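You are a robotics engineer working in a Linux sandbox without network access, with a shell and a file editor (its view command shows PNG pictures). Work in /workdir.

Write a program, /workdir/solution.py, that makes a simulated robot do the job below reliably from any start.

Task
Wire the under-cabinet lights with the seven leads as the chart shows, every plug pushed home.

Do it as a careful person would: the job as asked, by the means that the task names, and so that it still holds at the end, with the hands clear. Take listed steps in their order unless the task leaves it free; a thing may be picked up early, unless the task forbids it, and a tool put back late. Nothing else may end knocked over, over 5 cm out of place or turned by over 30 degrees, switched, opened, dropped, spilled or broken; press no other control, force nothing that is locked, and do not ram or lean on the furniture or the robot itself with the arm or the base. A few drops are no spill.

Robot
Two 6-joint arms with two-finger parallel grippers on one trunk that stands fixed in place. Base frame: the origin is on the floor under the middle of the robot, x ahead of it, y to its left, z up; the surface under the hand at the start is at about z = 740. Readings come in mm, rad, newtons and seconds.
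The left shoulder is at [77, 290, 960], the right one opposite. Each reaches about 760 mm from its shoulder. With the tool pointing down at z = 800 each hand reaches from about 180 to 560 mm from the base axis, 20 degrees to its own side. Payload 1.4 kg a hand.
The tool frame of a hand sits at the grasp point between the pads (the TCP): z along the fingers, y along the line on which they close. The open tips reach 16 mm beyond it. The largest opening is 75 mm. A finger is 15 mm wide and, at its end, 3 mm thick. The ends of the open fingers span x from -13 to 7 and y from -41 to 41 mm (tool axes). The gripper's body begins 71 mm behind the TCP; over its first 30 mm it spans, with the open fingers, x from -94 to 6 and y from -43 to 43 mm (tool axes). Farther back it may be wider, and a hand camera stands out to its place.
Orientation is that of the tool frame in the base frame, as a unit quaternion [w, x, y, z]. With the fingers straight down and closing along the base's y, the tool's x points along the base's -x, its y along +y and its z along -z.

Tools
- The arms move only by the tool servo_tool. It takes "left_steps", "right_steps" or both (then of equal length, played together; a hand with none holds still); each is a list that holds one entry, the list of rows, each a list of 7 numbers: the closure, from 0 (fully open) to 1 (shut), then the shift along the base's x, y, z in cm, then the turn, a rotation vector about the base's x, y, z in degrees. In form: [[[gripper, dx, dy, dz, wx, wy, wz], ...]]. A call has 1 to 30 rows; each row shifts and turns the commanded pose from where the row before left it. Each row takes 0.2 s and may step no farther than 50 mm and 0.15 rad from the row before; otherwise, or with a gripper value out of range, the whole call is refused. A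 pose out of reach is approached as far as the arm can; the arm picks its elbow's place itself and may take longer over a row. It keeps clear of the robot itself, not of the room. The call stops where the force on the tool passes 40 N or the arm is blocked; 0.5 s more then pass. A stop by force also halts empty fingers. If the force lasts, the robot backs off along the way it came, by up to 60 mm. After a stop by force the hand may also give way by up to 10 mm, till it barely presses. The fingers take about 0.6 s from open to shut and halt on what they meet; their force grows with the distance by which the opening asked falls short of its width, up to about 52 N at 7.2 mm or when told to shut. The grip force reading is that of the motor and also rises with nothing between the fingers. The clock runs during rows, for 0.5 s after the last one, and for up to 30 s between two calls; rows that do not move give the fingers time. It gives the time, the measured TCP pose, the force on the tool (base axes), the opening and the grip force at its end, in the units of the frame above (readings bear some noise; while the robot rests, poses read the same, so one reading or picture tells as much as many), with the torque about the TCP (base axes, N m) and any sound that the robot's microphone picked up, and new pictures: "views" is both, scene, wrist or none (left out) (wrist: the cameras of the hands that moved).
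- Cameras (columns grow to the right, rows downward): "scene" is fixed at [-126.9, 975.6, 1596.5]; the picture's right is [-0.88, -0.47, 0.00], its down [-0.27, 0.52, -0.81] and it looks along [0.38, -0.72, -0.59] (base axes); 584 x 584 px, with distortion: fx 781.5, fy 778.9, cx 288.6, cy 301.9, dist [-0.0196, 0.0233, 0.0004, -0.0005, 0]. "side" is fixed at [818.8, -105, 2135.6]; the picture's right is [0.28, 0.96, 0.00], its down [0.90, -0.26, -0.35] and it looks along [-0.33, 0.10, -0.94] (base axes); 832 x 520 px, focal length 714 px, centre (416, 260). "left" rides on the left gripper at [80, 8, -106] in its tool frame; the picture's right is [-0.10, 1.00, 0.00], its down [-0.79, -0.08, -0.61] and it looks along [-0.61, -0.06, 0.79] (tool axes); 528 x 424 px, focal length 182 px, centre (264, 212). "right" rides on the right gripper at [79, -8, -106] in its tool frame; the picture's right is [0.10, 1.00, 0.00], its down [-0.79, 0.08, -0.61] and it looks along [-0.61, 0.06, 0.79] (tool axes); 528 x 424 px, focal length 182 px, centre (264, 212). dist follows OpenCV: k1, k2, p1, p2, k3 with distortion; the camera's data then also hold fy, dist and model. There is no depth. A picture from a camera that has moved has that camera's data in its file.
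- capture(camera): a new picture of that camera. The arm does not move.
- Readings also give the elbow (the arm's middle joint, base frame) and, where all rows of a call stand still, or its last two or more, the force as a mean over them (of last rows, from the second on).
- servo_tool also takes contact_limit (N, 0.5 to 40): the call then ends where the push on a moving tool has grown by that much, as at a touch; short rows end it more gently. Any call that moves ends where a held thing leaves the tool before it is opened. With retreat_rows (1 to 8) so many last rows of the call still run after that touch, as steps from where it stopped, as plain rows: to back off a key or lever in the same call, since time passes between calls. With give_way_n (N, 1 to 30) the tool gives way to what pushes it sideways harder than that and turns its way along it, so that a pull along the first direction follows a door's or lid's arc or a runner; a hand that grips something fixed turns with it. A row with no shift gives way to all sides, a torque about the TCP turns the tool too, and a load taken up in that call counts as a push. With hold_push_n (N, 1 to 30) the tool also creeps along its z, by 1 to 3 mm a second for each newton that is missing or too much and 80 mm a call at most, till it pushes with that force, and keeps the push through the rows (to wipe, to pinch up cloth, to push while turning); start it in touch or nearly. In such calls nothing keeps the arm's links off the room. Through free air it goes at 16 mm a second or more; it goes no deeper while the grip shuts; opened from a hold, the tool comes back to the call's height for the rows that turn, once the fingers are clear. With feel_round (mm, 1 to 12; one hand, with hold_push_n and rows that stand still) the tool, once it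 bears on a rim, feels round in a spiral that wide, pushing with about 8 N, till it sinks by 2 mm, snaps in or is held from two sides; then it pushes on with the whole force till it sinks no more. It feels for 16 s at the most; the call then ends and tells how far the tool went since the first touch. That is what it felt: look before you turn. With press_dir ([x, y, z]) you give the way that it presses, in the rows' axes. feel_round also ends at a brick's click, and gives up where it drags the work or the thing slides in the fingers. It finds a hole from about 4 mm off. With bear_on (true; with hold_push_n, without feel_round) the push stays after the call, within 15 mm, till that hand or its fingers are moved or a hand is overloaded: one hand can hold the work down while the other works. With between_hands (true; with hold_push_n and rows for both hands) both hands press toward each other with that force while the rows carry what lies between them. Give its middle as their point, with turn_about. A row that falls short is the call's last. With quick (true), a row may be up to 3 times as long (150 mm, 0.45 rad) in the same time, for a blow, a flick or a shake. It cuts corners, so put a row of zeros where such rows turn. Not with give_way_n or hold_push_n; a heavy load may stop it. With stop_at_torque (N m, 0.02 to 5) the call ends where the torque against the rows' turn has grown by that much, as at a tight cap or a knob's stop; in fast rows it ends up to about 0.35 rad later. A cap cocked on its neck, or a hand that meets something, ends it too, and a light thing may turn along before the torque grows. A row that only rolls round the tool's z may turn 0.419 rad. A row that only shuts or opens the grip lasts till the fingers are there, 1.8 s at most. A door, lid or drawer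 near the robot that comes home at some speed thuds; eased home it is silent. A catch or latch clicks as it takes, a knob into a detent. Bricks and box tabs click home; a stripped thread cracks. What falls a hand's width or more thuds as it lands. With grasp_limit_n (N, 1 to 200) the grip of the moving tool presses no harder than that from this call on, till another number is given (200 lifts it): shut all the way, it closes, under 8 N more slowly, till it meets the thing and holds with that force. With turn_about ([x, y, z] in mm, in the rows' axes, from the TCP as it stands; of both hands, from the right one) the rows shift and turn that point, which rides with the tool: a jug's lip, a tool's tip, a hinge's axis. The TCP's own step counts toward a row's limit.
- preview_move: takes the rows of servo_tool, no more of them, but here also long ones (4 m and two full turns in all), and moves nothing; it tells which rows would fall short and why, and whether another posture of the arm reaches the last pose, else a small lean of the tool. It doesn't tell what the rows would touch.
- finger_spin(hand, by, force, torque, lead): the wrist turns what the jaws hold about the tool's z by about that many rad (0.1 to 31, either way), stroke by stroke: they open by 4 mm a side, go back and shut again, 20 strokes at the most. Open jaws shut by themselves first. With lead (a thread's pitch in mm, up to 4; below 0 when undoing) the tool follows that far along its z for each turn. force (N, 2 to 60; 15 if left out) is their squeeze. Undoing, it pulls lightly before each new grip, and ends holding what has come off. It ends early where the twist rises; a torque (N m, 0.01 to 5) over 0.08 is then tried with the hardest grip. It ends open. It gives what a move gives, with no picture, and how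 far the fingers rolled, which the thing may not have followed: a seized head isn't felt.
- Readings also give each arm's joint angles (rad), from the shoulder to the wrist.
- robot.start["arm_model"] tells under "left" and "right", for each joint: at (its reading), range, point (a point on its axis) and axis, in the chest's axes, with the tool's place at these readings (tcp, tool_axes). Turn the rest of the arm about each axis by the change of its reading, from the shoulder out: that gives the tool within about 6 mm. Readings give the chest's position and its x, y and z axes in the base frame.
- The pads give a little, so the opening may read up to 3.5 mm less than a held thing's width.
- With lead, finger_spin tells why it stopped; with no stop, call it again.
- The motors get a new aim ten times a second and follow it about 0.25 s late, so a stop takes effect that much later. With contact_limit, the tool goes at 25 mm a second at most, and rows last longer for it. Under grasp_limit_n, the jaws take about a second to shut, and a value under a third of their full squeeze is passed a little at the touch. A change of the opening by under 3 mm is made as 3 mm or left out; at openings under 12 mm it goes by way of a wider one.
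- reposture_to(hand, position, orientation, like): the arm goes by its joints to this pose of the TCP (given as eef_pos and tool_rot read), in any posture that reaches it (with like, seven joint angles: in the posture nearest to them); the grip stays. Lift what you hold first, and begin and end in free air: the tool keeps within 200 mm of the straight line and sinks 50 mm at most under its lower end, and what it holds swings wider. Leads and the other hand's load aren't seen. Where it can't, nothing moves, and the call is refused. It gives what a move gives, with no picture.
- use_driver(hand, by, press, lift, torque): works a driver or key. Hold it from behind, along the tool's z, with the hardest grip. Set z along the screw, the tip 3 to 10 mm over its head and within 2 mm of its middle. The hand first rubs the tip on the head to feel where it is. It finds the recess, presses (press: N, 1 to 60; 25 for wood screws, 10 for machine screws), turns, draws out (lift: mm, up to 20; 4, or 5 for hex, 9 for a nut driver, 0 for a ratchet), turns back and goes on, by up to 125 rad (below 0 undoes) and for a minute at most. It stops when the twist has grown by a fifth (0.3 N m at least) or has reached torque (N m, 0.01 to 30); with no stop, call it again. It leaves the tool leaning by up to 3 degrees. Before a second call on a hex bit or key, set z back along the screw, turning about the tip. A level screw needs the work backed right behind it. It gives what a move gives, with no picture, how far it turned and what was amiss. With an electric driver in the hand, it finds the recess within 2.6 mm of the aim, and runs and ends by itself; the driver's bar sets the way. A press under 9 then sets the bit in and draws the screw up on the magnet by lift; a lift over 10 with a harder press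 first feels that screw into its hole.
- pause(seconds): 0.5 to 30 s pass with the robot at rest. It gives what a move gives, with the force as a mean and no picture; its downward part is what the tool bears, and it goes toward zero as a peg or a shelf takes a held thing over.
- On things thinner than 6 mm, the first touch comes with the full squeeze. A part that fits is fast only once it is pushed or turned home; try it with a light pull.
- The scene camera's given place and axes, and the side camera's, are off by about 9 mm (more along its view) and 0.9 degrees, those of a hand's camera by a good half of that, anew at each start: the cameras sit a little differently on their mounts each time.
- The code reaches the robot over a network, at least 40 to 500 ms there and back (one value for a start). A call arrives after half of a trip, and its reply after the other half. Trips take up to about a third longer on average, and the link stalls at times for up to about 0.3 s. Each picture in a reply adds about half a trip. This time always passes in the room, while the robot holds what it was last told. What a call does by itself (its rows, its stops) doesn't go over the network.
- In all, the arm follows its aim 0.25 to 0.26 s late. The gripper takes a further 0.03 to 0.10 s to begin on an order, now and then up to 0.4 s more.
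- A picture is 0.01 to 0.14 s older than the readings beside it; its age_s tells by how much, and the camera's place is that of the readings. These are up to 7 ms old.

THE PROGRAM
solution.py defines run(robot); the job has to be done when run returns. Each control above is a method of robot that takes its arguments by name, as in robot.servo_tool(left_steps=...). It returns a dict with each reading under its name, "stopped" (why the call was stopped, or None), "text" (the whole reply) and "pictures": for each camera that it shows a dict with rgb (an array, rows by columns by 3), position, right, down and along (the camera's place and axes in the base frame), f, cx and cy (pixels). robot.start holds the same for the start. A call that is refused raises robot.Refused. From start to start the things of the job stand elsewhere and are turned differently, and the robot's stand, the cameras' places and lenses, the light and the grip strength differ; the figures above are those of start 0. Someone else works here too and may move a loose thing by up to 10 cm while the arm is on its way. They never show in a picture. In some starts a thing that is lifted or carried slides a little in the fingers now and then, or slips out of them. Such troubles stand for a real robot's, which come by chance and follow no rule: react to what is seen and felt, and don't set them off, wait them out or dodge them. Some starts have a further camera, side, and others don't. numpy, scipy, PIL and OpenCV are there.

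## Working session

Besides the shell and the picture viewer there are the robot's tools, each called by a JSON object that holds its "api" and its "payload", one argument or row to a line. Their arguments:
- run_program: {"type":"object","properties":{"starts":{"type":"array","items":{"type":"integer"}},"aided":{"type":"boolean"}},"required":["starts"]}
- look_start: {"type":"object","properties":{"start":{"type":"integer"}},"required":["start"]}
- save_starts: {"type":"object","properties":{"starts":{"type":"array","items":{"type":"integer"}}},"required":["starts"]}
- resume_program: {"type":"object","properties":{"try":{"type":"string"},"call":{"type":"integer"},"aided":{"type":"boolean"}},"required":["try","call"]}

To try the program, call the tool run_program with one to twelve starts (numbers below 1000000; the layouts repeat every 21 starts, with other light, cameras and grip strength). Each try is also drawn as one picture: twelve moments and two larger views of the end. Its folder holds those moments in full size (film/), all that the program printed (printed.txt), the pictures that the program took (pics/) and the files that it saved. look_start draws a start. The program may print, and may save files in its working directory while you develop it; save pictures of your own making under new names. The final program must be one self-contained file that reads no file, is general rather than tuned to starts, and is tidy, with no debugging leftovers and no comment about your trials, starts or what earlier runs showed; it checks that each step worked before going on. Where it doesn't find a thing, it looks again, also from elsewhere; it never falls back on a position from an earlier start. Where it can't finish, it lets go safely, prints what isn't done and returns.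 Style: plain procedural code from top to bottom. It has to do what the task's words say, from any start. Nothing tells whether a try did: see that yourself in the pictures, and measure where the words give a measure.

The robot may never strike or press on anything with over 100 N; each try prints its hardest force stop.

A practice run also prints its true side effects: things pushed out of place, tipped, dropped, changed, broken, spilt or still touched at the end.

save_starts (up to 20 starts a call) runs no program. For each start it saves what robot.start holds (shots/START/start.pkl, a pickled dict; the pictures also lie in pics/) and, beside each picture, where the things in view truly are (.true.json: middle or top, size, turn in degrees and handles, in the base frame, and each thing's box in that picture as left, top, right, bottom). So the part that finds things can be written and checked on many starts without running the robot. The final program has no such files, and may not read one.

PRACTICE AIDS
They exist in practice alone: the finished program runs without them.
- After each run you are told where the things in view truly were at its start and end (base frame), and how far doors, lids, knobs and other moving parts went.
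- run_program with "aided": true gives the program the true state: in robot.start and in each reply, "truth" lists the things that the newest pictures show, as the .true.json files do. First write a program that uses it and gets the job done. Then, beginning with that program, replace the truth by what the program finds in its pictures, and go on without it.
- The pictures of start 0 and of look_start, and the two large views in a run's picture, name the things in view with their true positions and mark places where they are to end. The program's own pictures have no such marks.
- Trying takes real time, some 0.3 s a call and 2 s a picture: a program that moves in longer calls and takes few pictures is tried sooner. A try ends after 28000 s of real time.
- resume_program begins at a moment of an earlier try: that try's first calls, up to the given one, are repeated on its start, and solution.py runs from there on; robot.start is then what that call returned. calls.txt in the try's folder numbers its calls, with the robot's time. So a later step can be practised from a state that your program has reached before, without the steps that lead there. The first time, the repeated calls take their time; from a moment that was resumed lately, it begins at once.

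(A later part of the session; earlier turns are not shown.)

```bash
cd /workdir; cat src/e_handling.py
```

```text
# ---------------------------------------------------------------- looking over the table

def find_batten(robot):
    """Looks at the batten from several poses, which also tells how each arm's readings err."""
    views = {hand: [] for hand in HANDS}
    poses = [(380, 130, 900, 0, 10), (330, 300, 900, 0, -5), (400, 400, 860, 15, 25), (400, 200, 850, -20, 35),
             (330, 330, 930, -30, 0), (360, 160, 880, -10, 15), (380, 260, 860, 20, 20), (300, 200, 900, 0, 20)]
    for x, y, z, yaw, tilt in poses * 2:
        reply = play(robot, {hand: [hand_pose([x, SIDE[hand] * y, z], SIDE[hand] * yaw, tilt)] for hand in HANDS},
                     rest=1, pictures=True)
        for hand in HANDS:
            views[hand].append(view_from(robot, hand, reply))
            (place_view if ARM[hand]["sightings"] else first_sighting)(views[hand][-1])
        if all(len(ARM[hand]["sightings"]) >= 5 for hand in HANDS):
            if all([measure_fingertips(hand, views[hand]) for hand in HANDS]):
                return True
    return False


def viewpoint(hand, place, tilt):
    """A fingertip pose that puts the camera at or near this place, with this tilt or as little more as it takes."""
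    inward = unit(np.r_[(from_base(hand, [60, 300 * SIDE[hand], 0]) - place)[:2], 0])
    for back in range(0, 200, 25):
        for more in range(0, 11 - tilt, 10):
            target = hand_pose([0, 0, 0], 0, tilt + more)
            target[:3, 3] = place + back * inward - (target @ inverse(ARM[hand]["tips"]))[:3, 3]
            if reading_for(hand, target)[2]:
                return target
    return parking(hand)


def survey(robot, turn):
    """Pictures of the whole table from both hands; each turn takes them from slightly other places."""
    middle = from_base("left", [400, 0, 740])[1]
    rows = {"left": np.linspace(440, middle + 10, 7), "right": np.linspace(middle - 10, -530, 7)}
    stray = np.random.default_rng(turn).uniform(-15, 15, (7, 2))
    order = range(7)
    if sum(abs(tips(hand)[1, 3] - rows[hand][0]) - abs(tips(hand)[1, 3] - rows[hand][-1]) for hand in HANDS) > 0:
        order = reversed(order)
    views = []
    for hand in HANDS:
        set_gap(hand, 13)
    for index in order:
        x, tilt = ((-125, -10), (-225, -20), (-140, 0))[(index + turn) % 3]
        places = {hand: np.r_[stray[index] + [x, rows[hand][index]], 220] for hand in HANDS}
        reply = travel(robot, {hand: viewpoint(hand, places[hand], tilt) for hand in HANDS}, rest=1, pictures=True)
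        views += [look(robot, hand, reply) for hand in HANDS]
    return views


# ---------------------------------------------------------------- taking a plug up and laying it down

ON_TABLE = np.diag(np.r_[2, 2, 0.5, 0.03, 0.02, 0.07] ** 2)
IN_HAND = np.r_[1.2, 0.5, 1.2, 0.01, 0.04, 0.015]


def grip_pose(plug, grip):
    """Where the fingertips go to take this plug."""
    place = carry_points(plug, [grip["shift"], 0, 0])
    return hand_pose(place + [0, 0, grip["height"] - BODY[2]], yaw_of(plug[:3, 0]) + grip["flip"], grip["tilt"])


def holds_plug(hand):
    return 11.5 < ARM[hand]["gap"] < 14.6


def let_go(robot, hand, gap=26):
    """Opens the fingers where they are and lifts them clear."""
    set_gap(hand, gap)
    play(robot, {hand: [ARM[hand]["tool"]]}, rest=1)
    now = tips(hand)
    move(robot, hand, shifted(now @ pose([0, 0, -12]), z=max(25, CLEAR_HEIGHT - 10 - now[2, 3])))


def take_up(robot, hand, plug, grip):
    """Grips a lying plug; gives its pose in the fingertips' frame, or None if it isn't held."""
    other = HANDS[hand == "left"]
    set_gap(hand, grip["gap"])
    reply = travel(robot, {hand: shifted(grip_pose(plug["pose"], grip), z=32), other: parking(other)}, rest=1, pictures=True)
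    lying, share = fit_plug([look(robot, hand, reply)], plug["pose"], ON_TABLE, plug["colour"], (4, 3, 2, 2))
    if reply["stopped"] or share < 0.3:
        return None
    target = grip_pose(lying, grip)
    move(robot, hand, shifted(target, z=16))
    settle(robot, hand, shifted(target, z=13), 2.0, 2)
    play(robot, {hand: [nudged(ARM[hand]["aim"], offset(target, tips(hand)))]}, pace=8)
    settle(robot, hand, target, 1.2, 2)
    set_gap(hand, 0)
    play(robot, {hand: [ARM[hand]["aim"]]}, rest=2)
    if not holds_plug(hand):
        let_go(robot, hand, max(26, ARM[hand]["gap"] + 8))
        return None
    held = inverse(tips(hand)) @ lying
    axis = unit(held[:3, 0] * [1, 0, 1])
    across = np.array([0, np.sign(held[1, 1]), 0])
    return pose(held[:3, 3] * [1, 0, 1], np.c_[axis, across, np.cross(axis, across)])


def lay_down(robot, hand, held, place):
    """Lays the held plug on the table at this pose, coming in pin first so that its cable trails."""
    target = place @ inverse(held)
    if not travel(robot, {hand: shifted(target, *(-30 * place[:2, 0]), 30)}, 60, pace=25)["stopped"]:
        move(robot, hand, shifted(target, z=8), shifted(target, z=-1), pace=15)
    let_go(robot, hand)


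def check_hold(robot, hand, held, colour, socket):
    """Looks at the held plug against the bare table, and gives its pose in the fingertips' frame anew."""
    target = pose([-85, SOCKETS[socket], 68], heading_axes(0, -25)) @ inverse(held)
    if not reading_for(hand, target)[2]:
        target = pose([-125, SOCKETS[socket], 62], heading_axes(0, -10)) @ inverse(held)
    reply = travel(robot, {hand: target}, 60, pace=25, rest=1, pictures=True)
    if not holds_plug(hand):
        return None
    view = look(robot, hand, reply)
    guess = tips(hand) @ held
    axes = np.kron(np.eye(2), guess[:3, :3])
    seen, share = fit_plug([view], guess, axes @ np.diag(IN_HAND ** 2) @ axes.T, colour, (5, 3, 2, 2))
    return inverse(tips(hand)) @ seen if share > 0.3 else held


# ---------------------------------------------------------------- pushing a plug home

STIFFNESS = np.array([80, 80, 80, 10, 10, 10.0])
PUSHES = (16, 20, 24, 28, 32)
NEEDED = {}


def press(robot, hand, target, forces):
    """Pushes along x with each force in turn (N). The joints are soft, so each is told to go beyond its
    place by just as much as it yields under that force: the hand then neither tips nor climbs."""
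    angles = reading_for(hand, target)[1]
    axes, points, tool = chain(hand, angles)
    yielding = np.cross(axes, carry_points(tool, [7.4, 0, 13.5]) + [0, 0, 4] - points)[:, 0] / 1000 / STIFFNESS
    return play(robot, {hand: [chain(hand, angles + force * yielding)[2] for force in forces]}, pace=45)


def swell(force):
    """Forces that rise to this one, stay about it for a moment and fall off again."""
    rise = list(np.linspace(0, force, int(np.ceil(force / 3.9)) + 1))
    return rise[1:] + [force - 1.5, force] + rise[-2::-1]


def pin_depth(hand, held, colour):
    return carry_points(tips(hand) @ held, [PIN_END[colour], 0, 0])[0]


def start_pin(robot, hand, held, colour, socket, aside):
    """Sets the pin into the mouth of the socket; gives the hand's pose for that if the socket holds it."""
    mouth = pose([-PIN_END[colour], SOCKETS[socket] + aside[0], SOCKET_Z + aside[1]]) @ inverse(held)
    reply = move(robot, hand, shifted(mouth, -36, 0, 4), shifted(mouth, -19), pace=12, rest=1, pictures=True)
    look(robot, hand, reply)
    if not holds_plug(hand):
        return None
    creep(robot, hand, [shifted(mouth, x) for x in (-14, -9, -4, 6)], pace=3.0)
    if np.linalg.norm(offset(mouth, tips(hand))[1:3]) > 3.5 and pin_depth(hand, held, colour) < 0:
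        return None
    press(robot, hand, shifted(mouth, 2), swell(11.5) + [-2.5, -2.5])
    return mouth if pin_depth(hand, held, colour) > -3 else None


def push_home(robot, hand, held, colour, socket, mouth):
    """Pushes harder and harder till the plug snaps in, and tries it with a light pull."""
    home = shifted(mouth, PIN_END[colour] + SEATED_X)
    for force in [force for force in PUSHES if force >= NEEDED.get(colour, 0)] + [PUSHES[-1]]:
        reply = press(robot, hand, home, swell(force))
        if not holds_plug(hand):
            return False
        if "heard: snap" in reply["text"]:
            NEEDED[colour] = min(force, NEEDED.get(colour, force))
            press(robot, hand, home, [-2, -4, -4, -4])
            firm = tips(hand)[0, 3] > home[0, 3] - 5
            press(robot, hand, home, [0])
            return firm
    return False


def plug_in(robot, hand, held, colour, socket):
    """Takes the held plug to its socket and pushes it home; where that fails, the plug is laid down again."""
    for aside in [(0, 0), (0, 0), (0, 2.5), (0, -2.5), (2.5, 0), (-2.5, 0)]:
        held = check_hold(robot, hand, held, colour, socket)
        if held is None:
            let_go(robot, hand)
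            return False
        mouth = start_pin(robot, hand, held, colour, socket, aside)
        if mouth is not None:
            done = push_home(robot, hand, held, colour, socket, mouth)
            let_go(robot, hand)
            return done
        move(robot, hand, shifted(tips(hand), -25, 0, 20))
    lay_down(robot, hand, held, pose([-100, SOCKETS[socket], BODY[2]]))
    return False
```

```bash
cd /workdir; cat src/f_plan.py; cat build.py trace_.py
```

```text
# ---------------------------------------------------------------- what to do next

TILTS = (35, 40, 30, 45)


def obstacles(scene, plug):
    """Balls (x, y, z, radius) that stand for the cables and for all plugs but this one."""
    balls = [np.zeros((0, 4))]
    for lead in scene["leads"]:
        if lead["path"] is not None:
            path = np.linspace(lead["path"][:-1], lead["path"][1:], 3, endpoint=False).reshape(-1, 3)
            balls.append(np.c_[path, np.full(len(path), 2.0)])
    for other in scene["plugs"]:
        if other is not plug:
            along = np.arange(-22, 23, 2.0)
            balls.append(np.c_[carry_points(other["pose"], np.outer(along, [1, 0, 0])), np.where(np.abs(along) < 8, 7.5, 3.5)])
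    return np.vstack(balls)


def room_for(plug, grip, balls):
    """By how much the fingers miss what lies round the plug (mm; below 0 where they'd meet or pinch it)."""
    target = grip_pose(plug, grip)
    along, across, up = ((balls[:, :3] - target[:3, 3]) @ heading_axes(yaw_of(plug[:3, 0]) + grip["flip"])).T
    radius, above = balls[:, 3], np.maximum(up, 0)
    behind = -along - 2 - above * np.tan(np.radians(grip["tilt"]))
    ahead = along - 2 - above * np.tan(np.radians(48 - grip["tilt"]))
    beside = np.abs(across) - grip["gap"] / 2 - 3 - 0.3 * above
    return np.min(np.max([behind, ahead, beside, -up], 0) - radius, initial=4.0)


def best_grip(plug, balls, tilt, flip=0):
    """The grip at this tilt that leaves the fingers most room."""
    balls = balls[np.linalg.norm(balls[:, :2] - plug[:2, 3], axis=1) < 60]
    grips = [{"tilt": tilt, "flip": flip, "shift": shift, "height": height, "gap": gap}
             for shift in (0, -3, 3, -6, 5) for height in (3, 6.5) for gap in (27, 21)]
    for grip in grips:
        grip["room"] = room_for(plug, grip, balls)
        grip["worth"] = grip["room"] - 0.2 * abs(grip["shift"]) - 0.45 * (grip["height"] - 3) - 0.15 * (27 - grip["gap"])
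    return max(grips, key=lambda grip: grip["worth"])


def direct_way(plug, socket, balls):
    """A hand and a grip with which a plug at this pose goes straight to the socket; None if there is none."""
    home = pose([SEATED_X, SOCKETS[socket], SOCKET_Z])
    for hand in sorted(HANDS, key=lambda hand: SIDE[hand] * (from_base(hand, [500, 0, 740])[1] - SOCKETS[socket])):
        for tilt in TILTS:
            if reading_for(hand, hand_pose(home[:3, 3] + [15, 0, -4], 0, tilt))[2]:
                grip = best_grip(plug, balls, tilt)
                if reachable(hand, grip_pose(plug, grip)):
                    return hand, grip
    return None


def detour(plug, partner, socket, balls):
    """A hand, a grip and a free place for a plug that can't go to its socket from where it lies."""
    lying, ways = plug["pose"], []
    for hand in HANDS:
        for tilt, flip in ((20, 0), (35, 0), (0, 0), (0, 180), (20, 180), (35, 180)):
            grip = best_grip(lying, balls, tilt, flip)
            if reachable(hand, grip_pose(lying, grip)):
                ways.append((hand, grip))
    ways.sort(key=lambda way: -min(way[1]["room"], 1))
    places = []
    for x in (-85, -110, -135, -160):
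        for y in np.arange(min(lying[1, 3], SOCKETS[socket]) - 100, max(lying[1, 3], SOCKETS[socket]) + 100, 20):
            for yaw in (0, 25, -25, 50, -50):
                place = pose([x, y, BODY[2]], heading_axes(yaw))
                span = np.linalg.norm(carry_points(place, TAIL) - carry_points(partner["pose"], TAIL))
                if not (partner["socket"] and span > CABLE_LENGTH[plug["colour"]] - 60):
                    room = np.min(np.linalg.norm(balls[:, :2] - place[:2, 3], axis=1) - balls[:, 3], initial=28)
                    places.append((0.02 * abs(y - SOCKETS[socket]) + 0.02 * abs(x + 110) + 0.06 * abs(yaw) - 0.6 * room, place))
    for _, place in sorted(places, key=lambda entry: entry[0]):
        for hand, grip in ways:
            if reachable(hand, grip_pose(place, grip)):
                if all(direct_way(place @ pose(axes=heading_axes(turn)), socket, balls[:0]) for turn in (20, -20)):
                    return hand, grip, place
                break
    return None


def buried_by(join, plugs):
    """How many of these plugs the loop of a finished join is likely to come to lie on."""
    left, right = SOCKETS[join[1]], SOCKETS[join[2]]
    depth = 38 + (CABLE_LENGTH[join[0]] - 0.6 * (left - right)) / 2.1
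    return sum(ramp(plug["pose"][1, 3], right - 40, right) * ramp(-plug["pose"][1, 3], -left - 40, -left)
               * ramp(plug["pose"][0, 3], -depth - 50, -depth) for plug in plugs)


def open_jobs(scene):
    """What could be done now, the most promising first: a loose plug, the other end of its lead, its socket."""
    jobs, loose = [], [plug for plug in scene["plugs"] if not plug["socket"]]
    for colour in COLOURS:
        leads = [lead for lead in scene["leads"] if lead["colour"] == colour]
        waiting = [join for join in JOINS if join[0] == colour and (join[1] in TAKEN) != (join[2] in TAKEN)]
        for join in waiting:
            for lead in leads:
                for plug, partner in (lead["plugs"], lead["plugs"][::-1]):
                    sure = lead["margin"] > 8 and (lead["cost"] < 80 or scene["complete"][colour])
                    if partner["socket"] in join and sure:
                        jobs.append((-100, plug, partner, join[1] if join[2] in TAKEN else join[2]))
        fresh = [lead for lead in leads if not any(plug["socket"] for plug in lead["plugs"])]
        fresh.sort(key=lambda lead: -sum(plug["pose"][1, 3] for plug in lead["plugs"]))
        joins = [join for join in JOINS if join[0] == colour and join[1] not in TAKEN and join[2] not in TAKEN]
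        for lead in fresh if joins and not waiting else ():
            left, right = sorted(lead["plugs"], key=lambda plug: -plug["pose"][1, 3])
            ways = {join: SOCKETS[join[1]] + SOCKETS[join[2]] - left["pose"][1, 3] - right["pose"][1, 3] for join in joins}
            rank = [other is lead for other in fresh].index(True)
            join = joins[rank] if len(fresh) == len(joins) else min(joins, key=lambda join: abs(ways[join]))
            burden = buried_by(join, [plug for plug in loose if plug is not left and plug is not right])
            burden += 3 * (lead["cost"] >= UNTRACED)
            jobs.append((burden + 0.7 * (ways[join] < 0), left, right, join[1]))
            jobs.append((burden + 0.7 * (ways[join] > 0), right, left, join[2]))
    rated = []
    for burden, plug, partner, socket in jobs:
        room = best_grip(plug["pose"], obstacles(scene, plug), TILTS[0])["room"]
        rated.append((burden + 4 * ramp(-room, -2, 2), plug, partner, socket))
    return [job[1:] for job in sorted(rated, key=lambda job: job[0])]


def work_on(robot, scene, plug, partner, socket):
    """Plugs one plug in, or brings it to where that can be done; False if there is no way to begin."""
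    balls = obstacles(scene, plug)
    way = direct_way(plug["pose"], socket, balls) or detour(plug, partner, socket, balls)
    if way is None:
        return False
    hand, grip = way[:2]
    held = take_up(robot, hand, plug, grip)
    if held is not None and len(way) == 3:
        lay_down(robot, hand, held, way[2])
        plug["pose"] = way[2]
    elif held is not None and plug_in(robot, hand, held, plug["colour"], socket):
        TAKEN[socket] = plug["colour"]
        plug.update(seated_plug(socket))
    return True


def run(robot):
    set_up_arms(robot.start)
    TAKEN.clear()
    if not find_batten(robot):
        print("Not done: the batten with the lights wasn't found; no lead is plugged in.")
        return
    wire_up(robot)


def wire_up(robot, leads=()):
    for turn in range(45):
        if len(TAKEN) == 2 * len(JOINS):
            break
        scene = read_scene(survey(robot, turn), leads)
        leads = scene["leads"]
        for job in open_jobs(scene):
            if work_on(robot, scene, *job):
                break
    travel(robot, {hand: parking(hand) for hand in HANDS})
    for colour, first, second in JOINS:
        if first not in TAKEN or second not in TAKEN:
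            print(f"Not done: the {colour} lead from {first} to {second}.")
import glob,sys
def text(upto='z'): return ''.join(open(f).read() for f in sorted(glob.glob('/workdir/src/*.py')) if f.split('/')[-1][0]<=upto)
def module(upto='z'):
    import types; m=types.ModuleType('sol'); src=text(upto); open('/tmp/sol_dev.py','w').write(src); exec(compile(src,'/tmp/sol_dev.py','exec'),m.__dict__); return m
"""dev harness: wraps functions of the built module, logs to log.txt, saves scenes and states"""
from dev import *
import functools, traceback
LOG=None; ROB=None; N=[0]; OPT={'limit':99,'base':0}
def log(*a):
    global LOG
    if LOG is None: LOG=open('log.txt','w')
    print(f"[{ROB.n+OPT['base']} {ROB.t:.0f}s]",*a,file=LOG,flush=True)
def r1(x): return np.round(np.asarray(x,float),1).tolist()
def wrapf(name,after=None,before=None):
    f=getattr(S,name)
    def g(*a,**k):
        if before: before(*a,**k)
        r=f(*a,**k)
        if after: after(r,*a,**k)
        return r
    setattr(S,name,g)
def draw_scene(scene,path,views=None):
    vol=scene['volume']; top=(vol*(1-LEVELS/150)[:,None,None,None]).max(0); im=np.clip(top@np.array([[255,255,255],[255,90,0],[0,0,255.]]),0,255)*.7
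    im=cv2.resize(im.astype(np.uint8),None,fx=2,fy=2); px=lambda p:np.rint(cells_of(p)*2+.5).astype(np.int32)
    for k,l in enumerate(scene['leads']):
        col=(90,90,90) if all(p['socket'] for p in l['plugs']) else [(0,255,0),(0,255,255),(255,0,255),(255,255,0),(0,128,255)][k%5]
        if l['path'] is not None: cv2.polylines(im,[px(l['path'])],False,col,1)
        for p in l['plugs']: cv2.circle(im,tuple(px(p['pose'][:3,3]).tolist()),4,col,-1)
    for p in scene['plugs']: cv2.line(im,*map(tuple,px(carry_points(p['pose'],[(0,0,0),(22,0,0)])).tolist()),(0,0,255),2)
    cv2.imwrite(path,im[::-1,::-1][:,40:-40])
def pl(p): return f"{p['socket']}" if p['socket'] else f"({p['pose'][0,3]:.0f},{p['pose'][1,3]:.0f},{p['pose'][2,3]:.0f} {yaw_of(p['pose'][:3,0]):.0f}d s{p['score']:.2f} t{p['tail']:.2f})"
class Stop(Exception): pass
class Rob(Rec):
    t=0
    def __getattr__(s,k):
        f=getattr(s.r,k)
        def g(**a):
            r=f(**a); s.n+=1; s.last=r; s.t=r.get('t',s.t)
            ex=[l for l in r['text'].split('\n') if not l.startswith(('left','right','chest','t:','stops so','stopped')) and l]
            if r.get('stopped') or ex: log('  !',r.get('stopped') or '',*ex)
            return r
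        return g
def truth_near(place):
    if 'truth' not in ROB.last: return ''
    off=(ARM['left']['errors'][:2]+ARM['right']['errors'][:2])/2; off=OPT.get('off',off)
    T=[(np.array(t['centre'])+np.r_[off,-740],t['yaw']+90,t['tilt']) for t in ROB.last['truth'] if 'plug' in t['name']]
    if not T: return ''
    t=min(T,key=lambda t:np.linalg.norm(t[0]-place)); return f'truth {r1(t[0])} {t[1:]}' if np.linalg.norm(t[0]-place)<40 else ''
def desc(M): return f"{r1(M[:3,3])} ypr {r1(Rotation.from_matrix(M[:3,:3]).as_euler('ZYX',degrees=True)*[1,-1,1])}"
def inhand(held): return f"{r1(held[:3,3])} ang {np.degrees(np.arctan2(held[2,0],-held[0,0])):.1f}"
def install(robot):
    global ROB; ROB=Rob(robot); ROB.last=robot.start
    def b_survey(robot,turn):
        pickle.dump((ARM,dict(TAKEN),dict(S.NEEDED),OPT.get('leads',())),open(f"state{ROB.n+OPT['base']}.pkl",'wb'))
        if N[0]>=OPT['limit']: raise Stop
    def a_scene(scene,views,earlier):
        N[0]+=1; OPT['leads']=scene['leads']; draw_scene(scene,f'scene{N[0]:02}.png')
        pickle.dump(([{k:(cv2.imencode('.png',np.rint(x).astype(np.uint8))[1] if k=='image' else x) for k,x in v.items() if k in('hand','image','gap','camera')} for v in views],dict(TAKEN),earlier,{h:{k:x for k,x in ARM[h].items() if k!='sightings'} for h in HANDS}),open(f'scene{N[0]:02}.pkl','wb'))
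        log(f'SCENE {N[0]}',''.join(c[:3]+'? ' for c in COLOURS if not scene['complete'][c]),' | '.join(f"{l['colour'][:3]} {pl(l['plugs'][0])}-{pl(l['plugs'][1])} c{l['cost']:.0f} m{min(l['margin'],999):.0f}" for l in scene['leads'] if sum(bool(p['socket']) for p in l['plugs'])==1 or l['cost']>60 or l['margin']<25))
    wrapf('survey',before=b_survey); wrapf('read_scene',a_scene)
    wrapf('work_on',before=lambda robot,scene,plug,partner,socket:log('JOB',plug['colour'],pl(plug),'->',socket))
    wrapf('detour',lambda r,*a:log('  detour',r and (r[0],desc(r[2]))))
    def a_fit(r,views,guess,spread,colour,*a):
        if a: log('    fit share %.2f'%r[1],'moved',r1(offset(r[0],guess)*[1,1,1,57,57,57]),desc(r[0]),truth_near(r[0][:3,3]))
    wrapf('fit_plug',a_fit)
    wrapf('take_up',lambda r,robot,hand,plug,grip:log('  take',hand,{k:round(float(v),1) for k,v in grip.items()},'gap',ARM[hand]['gap'],'FAILED' if r is None else inhand(r)))
    def b_start(robot,hand,held,colour,socket,aside): OPT['pin']=(held,colour,socket)
    def pin(hand):
        held,colour,socket=OPT['pin']; M=tips(hand)@held; return f"pin {r1(carry_points(M,[PIN_END[colour],0,0])-[0,SOCKETS[socket],SOCKET_Z])} ypr {r1(Rotation.from_matrix(M[:3,:3]).as_euler('ZYX',degrees=True)*[1,-1,1])} F {r1(ARM[hand]['force'])} gap {ARM[hand]['gap']}"
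    def b_press(robot,hand,target,forces):
        if max(forces)==11.5: log('    touch',pin(hand))
    wrapf('press',lambda r,robot,hand,target,forces:log('    press',max(forces),min(forces),pin(hand)))
    wrapf('settle',lambda r,robot,hand,target,within,tries:log('    settled %.1f'%r,r1(offset(tips(hand),target)[:3])) if within<1.3 else None)
    wrapf('push_home',before=lambda robot,*a:pickle.dump((ARM,dict(TAKEN),a),open(f"push{ROB.n+OPT['base']}.pkl",'wb')))
    wrapf('creep',lambda r,robot,hand,targets,**k:log('    crept',pin(hand)))
    wrapf('start_pin',lambda r,*a:log('  MISSED') if r is None else None,b_start)
    wrapf('plug_in',lambda r,robot,hand,held,colour,socket:log('  plug_in',socket,'ok' if r else 'FAILED'))
    return ROB
def go(robot,limit=99,state=None):
    OPT['limit']=limit; rob=install(robot); t=time.time()
    try:
        if state:
            OPT['base']=int(state.split('state')[-1][:-4]); a,tk,nd,leads=pickle.load(open(state,'rb')); ARM.update(a); TAKEN.update(tk); S.NEEDED.update(nd); S.wire_up(rob,leads)
        else: S.run(rob)
    except Stop: pass
    except Exception: log(traceback.format_exc()); print(traceback.format_exc()[-600:])
    print('taken',len(TAKEN),'scenes',N[0],'real %.0f'%(time.time()-t))
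```

```bash
cd /workdir; cat src/d_leads.py
```

```text
# ---------------------------------------------------------------- the leads, as seen from several places

COLOURS = ("white", "blue", "black")
TABLE_EDGE = -300.0
CELL = 1.5
GRID_ORIGIN = np.array([-375.0, -630.0])
GRID_SHAPE = (252, 770)
LEVELS = np.array([2.0, 6, 10, 14, 18, 23, 28, 33, 38, 43, 50, 58, 67])
PIXELS = np.stack(np.meshgrid(np.arange(CORNER[0] + 1.0), np.arange(CORNER[1] + 1.0)), -1)


def ramp(values, low, high):
    return np.clip((values - low) / (high - low), 0, 1)


def grown(values, size):
    return cv2.dilate(values, cv2.getStructuringElement(cv2.MORPH_ELLIPSE, (size, size)))


def above_surroundings(values, usable, span):
    """How far values lie above the median of the usable pixels round them."""
    weight = usable[::2, ::2].astype(np.float32)
    values = values - np.median(values[usable] if usable.any() else values)
    small = values[::2, ::2]
    trend = blur(np.clip(small, -span / 3, span / 3) * weight, 8) / (blur(weight, 8) + 1e-3)
    coded = np.clip(128 + 127 / span * np.where(weight > 0, small, trend), 0, 255).astype(np.uint8)
    level = (blur(cv2.medianBlur(coded, 25), 1.5) - 127.5) * span / 127
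    return values - cv2.resize(level, values.shape[::-1])


def colour_maps(view):
    """For each pixel with the table or the floor behind it: how much it looks like a white, blue and black lead."""
    if "maps" not in view:
        ground = on_level(view["camera"], PIXELS, 0.0)
        near = (view["clear"] > 0) & (np.linalg.norm(ground - view["camera"][:3, 3], axis=2) < 700)
        table = near & (ground[..., 0] > TABLE_EDGE + 2.5) & (ground[..., 0] < -1)
        floor = near & (ground[..., 0] < TABLE_EDGE - 2.5)
        logs = np.log(view["image"] + 4)
        cool, bright = logs[..., 2] - 0.5 * logs[..., 0] - 0.5 * logs[..., 1], logs.mean(2)
        ridge = cv2.morphologyEx(bright, cv2.MORPH_TOPHAT, np.ones((7, 7), np.uint8))
        pale = ramp(ridge, 0.12, 0.3) * ramp(bright, 4.8, 5.05)
        dusky = ramp(cv2.morphologyEx(bright, cv2.MORPH_BLACKHAT, np.ones((7, 7), np.uint8)), 0.25, 0.6)
        cool, bright = above_surroundings(cool, table, 0.4), above_surroundings(bright, table, 1.0)
        blue = ramp(cool - 0.15 * floor, 0.3, 0.55)
        black = np.maximum(ramp(-bright, 0.5, 0.8), ramp(-bright, 0.15, 0.35) * ramp(cool, 0.03, 0.08))
        black = np.where(floor, 0.15 + 0.85 * dusky, black) * (1 - grown(blue, 5))
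        other = np.maximum(grown(blue, 7), grown(black * table, 3))
        white = np.where(floor, pale, ramp(cool, 0.025, 0.11)) * (1 - other)
        view["maps"] = np.dstack([white + 0.3 * other, blue + 0.3 * black, black + 0.3 * blue]).astype(np.float32)
        view["usable"] = table | floor
    return view["maps"]


def cells_of(points):
    """Places on the table as pixels of the grid."""
    return ((np.asarray(points)[..., :2] - GRID_ORIGIN) / CELL)[..., ::-1]


def lead_volume(views):
    """For each level, cell and colour: how well the views agree on a lead there."""
    total = np.zeros((len(LEVELS), *GRID_SHAPE, 4), np.float32)
    lens = np.array([[FOCAL, 0, CENTRE[0]], [0, FOCAL, CENTRE[1]], [0, 0, 1]])
    for view in views:
        camera, maps = view["camera"], colour_maps(view)
        ray = rays(camera, PIXELS)
        depth = camera[2, 3] / np.maximum(-ray[..., 2], 0.01)
        sharpness = np.minimum(1, (230 / depth) ** 2) * ramp(-unit(ray)[..., 2], 0.45, 0.8)
        weight = (sharpness * view["usable"]).astype(np.float32)
        layers = np.dstack([np.log(maps + 0.2) * weight[..., None], weight])
        first, last = np.clip((camera[1, 3] + np.array([-420, 420]) - GRID_ORIGIN[1]) / CELL, 0, GRID_SHAPE[1]).astype(int)
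        for level, height in zip(total, LEVELS):
            plane = np.c_[[0, CELL, 0], [CELL, 0, 0], np.r_[GRID_ORIGIN + [0, first * CELL], height] - camera[:3, 3]]
            level[:, first:last] += cv2.warpPerspective(layers, lens @ camera[:3, :3].T @ plane, (last - first, GRID_SHAPE[0]),
                                                        flags=cv2.INTER_LINEAR | cv2.WARP_INVERSE_MAP)
    unseen = 0.15
    return np.exp((total[..., :3] + unseen * np.log(0.4)) / (total[..., 3:] + unseen)) - 0.2


# ---------------------------------------------------------------- plugs
# A plug's pose lies at the middle of its body, with x toward the pin.

BODY = np.array([12.0, 7.0, 7.0])
CORE = np.array([(x, y, z) for x in (-1, 1) for y in (-1, 1) for z in (-1, 1)]) * (BODY - 2)
PIN_END = {"white": 22.0, "blue": 26.0, "black": 22.0}
TAIL = np.array([-24.0, 0, 0])
SEATED_X = -14.3
LYING = np.diag(np.r_[3, 3, 0.7, 0.04, 0.04, 0.15] ** 2)


def plug_candidates(volume, colour, count):
    """The places and headings that look most like a lying plug of this colour."""
    top = volume[2:4, ..., COLOURS.index(colour)].mean(0)
    low = volume[:3, ..., COLOURS.index(colour)].max(0)
    across, along = np.meshgrid(*[np.arange(-24, 25) * CELL] * 2)
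    headings, scores, tails = np.arange(0, 180, 10), [], []
    for heading in np.radians(headings):
        x, y = along * np.cos(heading) + across * np.sin(heading), np.abs(across * np.cos(heading) - along * np.sin(heading))
        body = ramp(-np.abs(x), -12, -10) * ramp(-y, -6.5, -5)
        rim = ramp(-np.abs(x), -21, -19) * ramp(-y, -14, -12) * np.maximum(ramp(y, 8, 10), ramp(np.abs(x), 13, 15) * ramp(y, 4, 6))
        tail = -np.sign(x) * ramp(np.abs(x), 16, 25) * ramp(-np.abs(x), -36, -32) * ramp(-y, -3.5, -1.5)
        scores.append(cv2.filter2D(top, -1, body / body.sum() - 0.8 * rim / rim.sum()))
        tails.append(2 * tail / np.abs(tail).sum())
    best, found = np.max(scores, 0), []
    padded = np.pad(low, 24)
    while len(found) < count and best.max() > 0.22:
        row, column = np.unravel_index(np.argmax(best), best.shape)
        turn = np.argmax([score[row, column] for score in scores])
        tail = np.sum(tails[turn] * padded[row:row + 49, column:column + 49])
        place = np.r_[GRID_ORIGIN + CELL * np.array([row, column]), BODY[2]]
        found.append({"colour": colour, "pose": pose(place, heading_axes(headings[turn] + 180 * (tail < 0))),
                      "score": best.max(), "tail": abs(tail), "socket": None})
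        cv2.ellipse(best, (int(column), int(row)), (14, 8), 90 - int(headings[turn]), 0, 360, 0, -1)
    return found


def plug_outline(camera, plug, colour):
    """Points on the outline of the plug's body, and the outward image normals there."""
    corners = carry_points(plug, CORE)
    pixels = project(camera, corners)
    scale = FOCAL / max((plug[:3, 3] - camera[:3, 3]) @ camera[:3, 2], 1.0)
    hull = cv2.convexHull(pixels.astype(np.float32), returnPoints=False)[:, 0]
    points, normals = [np.zeros((0, 3))], [np.zeros((0, 2))]
    for first, last in zip(hull, np.roll(hull, 1)):
        run = pixels[last] - pixels[first]
        count = min(int(np.linalg.norm(run) / 1.5), 14)
        normal = unit(run @ [[0, 1], [-1, 0]])
        normal *= np.sign(normal @ (pixels[first] - pixels.mean(0)))
        outward = camera[:3, :3] @ unit(np.r_[normal, -normal @ (pixels[first] - CENTRE) / FOCAL])
        parts = (np.arange(count)[:, None] + 0.5) / max(count, 1)
        points.append(corners[first] + parts * (corners[last] - corners[first]) + 2 * outward)
        normals.append(np.tile(normal, (count, 1)))
    points, normals = np.vstack(points), np.vstack(normals)
    ends = np.r_[np.arange(-32, -11, 2), np.arange(12, PIN_END[colour] + 1, 2)]
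    apart = project(camera, points)[:, None] - project(camera, carry_points(plug, np.outer(ends, [1, 0, 0])))
    keep = (np.linalg.norm(apart, axis=2) > np.where((ends > -20) & (ends < 0), 3.8, 2.8) * scale + 1).all(1)
    return points[keep], normals[keep]


def match_plug(view, plug, colour, reach):
    """Outline points, their image normals, and where along these the picture has the edge; and how many were tried."""
    points, normals = plug_outline(view["camera"], plug, colour)
    pixels = project(view["camera"], points)
    keep = in_sight(view, pixels + normals) if len(points) else np.zeros(0, bool)
    points, normals, pixels = points[keep], normals[keep], pixels[keep]
    steps = np.arange(-reach - 1, reach + 1.01, 0.5)
    colours = sample(view["image"], pixels[:, None] + steps[:, None] * normals[:, None], cv2.INTER_CUBIC)
    if colour == "white":
        profiles = np.log(np.maximum(colours, 0) + 10) @ [-0.5, -0.5, 1] / 0.012
    else:
        profiles = -colours[..., 0] / 8
    index, height = peaks(profiles[:, :-2] - profiles[:, 2:])
    found = np.sum(normals * pixels, 1) + steps[1] + 0.5 * index
    return points[height > 1], normals[height > 1], found[height > 1], len(points)


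def fit_plug(views, guess, spread, colour, reaches=(3, 2, 2)):
    """The plug's pose that best fits its outline in these views and the guess, and the share that matched."""
    plug, trust = guess, np.linalg.inv(spread)
    for reach in reaches:
        matches = [(view["camera"], *match_plug(view, plug, colour, reach)) for view in views]
        for scale in (0.6 * reach, 0.35 * reach):
            weight, pull, matched = trust.copy(), trust @ offset(guess, plug), 0
            for camera, points, normals, found, _ in matches:
                miss = found - np.sum(project(camera, points) * normals, 1)
                slope = pixel_slope(camera, points, normals)
                slope = np.c_[slope, np.cross(points - plug[:3, 3], slope)]
                weights = 1 / (1 + (miss / scale) ** 2) ** 2 / 0.6 ** 2
                weight += slope.T * weights @ slope
                pull += slope.T * weights @ miss
                matched += np.sum(np.abs(miss) < 0.8)
            before, plug = plug, nudged(plug, np.linalg.solve(weight, pull))
            matches = [(camera, carry_points(plug @ inverse(before), points), *rest) for camera, points, *rest in matches]
    return plug, matched / (3 + sum(match[-1] for match in matches))


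def views_of(views, place, count=5):
    """The nearest views that show this place."""
    seen = [view for view in views if in_sight(view, project(view["camera"], place[None]))[0]]
    return sorted(seen, key=lambda view: np.linalg.norm(view["camera"][:3, 3] - place))[:count]


def find_plugs(views, volume, colour, count, others):
    """The loose plugs of one colour, which can't lie where the others do."""
    found = []
    for plug in plug_candidates(volume, colour, count + 3) if count else ():
        plug["pose"], share = fit_plug(views_of(views, plug["pose"][:3, 3]), plug["pose"], LYING, colour)
        plug["score"] += 0.7 * share
        apart = [np.linalg.norm((plug["pose"] - other["pose"])[:3, 3]) for other in others + found]
        if plug["score"] > 0.62 and min(apart, default=np.inf) > 11:
            found.append(plug)
    return sorted(found, key=lambda plug: -plug["score"])[:count]


# ---------------------------------------------------------------- cables

CABLE_LENGTH = {"white": 329.0, "blue": 346.0, "black": 346.0}
UNTRACED = 110.0
STRIDE = 6.0
BENDS = np.radians([-34, -22, -13, -6, 0, 6, 13, 22, 34])


def first_of_each(keys, most=1):
    """The indices of the first few entries for each key, in their order."""
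    order = np.argsort(keys, kind="stable")
    starts = np.flatnonzero(np.r_[True, np.diff(keys[order]) != 0])
    rank = np.arange(len(keys)) - np.repeat(starts, np.diff(np.r_[starts, len(keys)]))
    return np.sort(order[rank < most])


def follow_cable(costs, whole, start, ends):
    """Follows a cable from one plug's tail, many ways at once; gives the cost and path of the best way to each end."""
    place, axis = carry_points(start, TAIL)[None, :2], start[:3, 0]
    level = np.argmin(np.abs(LEVELS - carry_points(start, TAIL)[2]))[None]
    heading, bend, cost, length = np.array([np.arctan2(-axis[1], -axis[0])]), np.zeros(1), np.zeros(1), np.zeros(1)
    trail, best = [(np.c_[place, LEVELS[level]], None)], [(np.inf, 0, 0)] * len(ends)
    for step in range(1, int(1.1 * whole / STRIDE)):
        parent, turn, climb = (part.ravel() for part in np.meshgrid(np.arange(len(cost)), BENDS, (-1, 0, 1), indexing="ij"))
        before, level = level[parent], np.clip(level[parent] + climb, 0, len(LEVELS) - 1)
        heading = heading[parent] + turn
        stride = STRIDE * np.c_[np.cos(heading), np.sin(heading)]
        place = place[parent] + stride
        cost = cost[parent] + (turn / 0.36) ** 2 + ((turn - bend[parent]) / 0.24) ** 2 + 0.3 * np.abs(climb)
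        for at, height in ((place - stride / 2, np.minimum(before, level)), (place, level)):
            cell = np.clip(np.rint((at - GRID_ORIGIN) / CELL).astype(int), 0, np.array(GRID_SHAPE) - 1)
            cost += costs[height, cell[:, 0], cell[:, 1]] / 2
        keep = np.flatnonzero(cost < cost.min() + 22)
        keep = keep[np.argsort(cost[keep])]
        spot = np.floor(place[keep] / 3) @ [1, 1000]
        keep = keep[first_of_each((spot * 40 + np.floor(heading[keep] % (2 * np.pi) / 0.2)) * 16 + level[keep])]
        keep = keep[first_of_each(np.floor(place[keep] / 9) @ [1, 1000], 14)][:500]
        length = length[parent[keep]] + np.hypot(STRIDE, 0.7 * (LEVELS[level[keep]] - LEVELS[before[keep]]))
        place, level, heading, bend, cost = place[keep], level[keep], heading[keep], turn[keep], cost[keep]
        trail.append((np.c_[place, LEVELS[level]], parent[keep]))
        for index, end in enumerate(ends) if step * STRIDE > 0.7 * whole else ():
            along, across, up = ((trail[-1][0] - carry_points(end, TAIL)) @ end[:3, :3]).T
            askew = wrap(np.degrees(heading) - yaw_of(end[:3, 0]))
            total = cost + (np.maximum(np.abs(along) - 3, 0) ** 2 + across ** 2) / 8 + (up / 6) ** 2 + (askew / 20) ** 2
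            total += np.minimum(((length - along - whole) / 9) ** 2, 40)
            if total.min() < best[index][0]:
                best[index] = (total.min(), step, np.argmin(total))
    ways = []
    for total, step, index in best:
        path = []
        for points, parents in trail[step::-1]:
            path.append(points[index])
            index = index if parents is None else parents[index]
        ways.append((total, np.array(path[::-1])))
    return ways


def cable_costs(volume, colour):
    """What it costs to lead a cable of this colour through each cell."""
    likeness = np.clip(volume[..., COLOURS.index(colour)], 0, 0.75)
    return np.log(0.85 / (0.1 + likeness)) + 0.004 * LEVELS[:, None, None].astype(np.float32)


def best_pairs(costs, left):
    """The pairing of these ends that costs least, and its cost; one may be left over."""
    if len(left) < 2:
        return 0.0, []
    options = [best_pairs(costs, left[1:])] if len(left) % 2 else []
    for other in left[1:]:
        cost, pairs = best_pairs(costs, [end for end in left[1:] if end != other])
        options.append((cost + costs[left[0], other], [(left[0], other)] + pairs))
    return min(options)


def closeness(plug, other):
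    return np.exp(-np.sum((plug["pose"][:3, 3] - other["pose"][:3, 3]) ** 2) / 25 ** 2)


def pair_up(costs, colour, plugs, earlier):
    """Sorts plugs into leads by the cables between them, leaning a little to the pairs that were seen earlier."""
    ends = [(index, plug["pose"], 0.0) for index, plug in enumerate(plugs)]
    ends += [(index, plug["pose"] @ pose(axes=heading_axes(180)), 5 + 60 * plug["tail"])
             for index, plug in enumerate(plugs) if plug["tail"] < 0.25]
    traced = {}
    for first, start, doubt in ends:
        ways = follow_cable(costs, CABLE_LENGTH[colour], start, [end[1] for end in ends])
        for (second, end, more), (cost, path) in zip(ends, ways):
            if cost + doubt + more < traced.get(frozenset((first, second)), [UNTRACED])[0]:
                traced[frozenset((first, second))] = (cost + doubt + more, path, {first: start, second: end})
    table = np.zeros((len(plugs), len(plugs)))
    for (first, second), _ in np.ndenumerate(table):
        one, other = plugs[first], plugs[second]
        apart = np.linalg.norm(carry_points(one["pose"], TAIL) - carry_points(other["pose"], TAIL))
        table[first, second] = traced.get(frozenset((first, second)), [UNTRACED + apart / 30])[0]
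        table[first, second] += 500 * (apart > CABLE_LENGTH[colour] + 10 or bool(one["socket"] and other["socket"]))
        table[first, second] -= 20 * sum(closeness(one, lead["plugs"][way]) * closeness(other, lead["plugs"][1 - way])
                                         for lead in earlier if lead["colour"] == colour for way in (0, 1))
    total, pairs = best_pairs(table, list(range(len(plugs))))
    leads = []
    for pair in pairs:
        cost, path, poses = traced.get(frozenset(pair), (UNTRACED, None, {}))
        for index in poses:
            plugs[index]["pose"] = poses[index]
        barred = table.copy()
        barred[pair] += 1000
        leads.append({"colour": colour, "plugs": [plugs[index] for index in pair], "path": path, "cost": cost,
                      "margin": best_pairs(barred, list(range(len(plugs))))[0] - total})
    return leads


def seated_plug(socket):
    return {"colour": TAKEN[socket], "pose": pose([SEATED_X, SOCKETS[socket], SOCKET_Z]), "socket": socket, "tail": 1.0}


def read_scene(views, earlier):
    """The plugs and leads that these views show."""
    volume = lead_volume(views)
    scene = {"plugs": [], "leads": [], "complete": {}, "volume": volume}
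    for colour in COLOURS:
        costs, joins = cable_costs(volume, colour), [join[1:] for join in JOINS if join[0] == colour]
        empty = sum(socket not in TAKEN for join in joins for socket in join)
        plugs = find_plugs(views, volume, colour, empty, scene["plugs"])
        scene["complete"][colour] = len(plugs) == empty
        for join in joins:
            seated = [seated_plug(socket) for socket in join if socket in TAKEN]
            if len(seated) == 2:
                cost, path = follow_cable(costs, CABLE_LENGTH[colour], seated[0]["pose"], [seated[1]["pose"]])[0]
                scene["leads"].append({"colour": colour, "plugs": seated, "path": path if cost < UNTRACED else None,
                                       "cost": cost, "margin": np.inf})
                scene["plugs"] += seated
            else:
                plugs += seated
        scene["leads"] += pair_up(costs, colour, plugs, earlier)
        scene["plugs"] += plugs
    return scene
```

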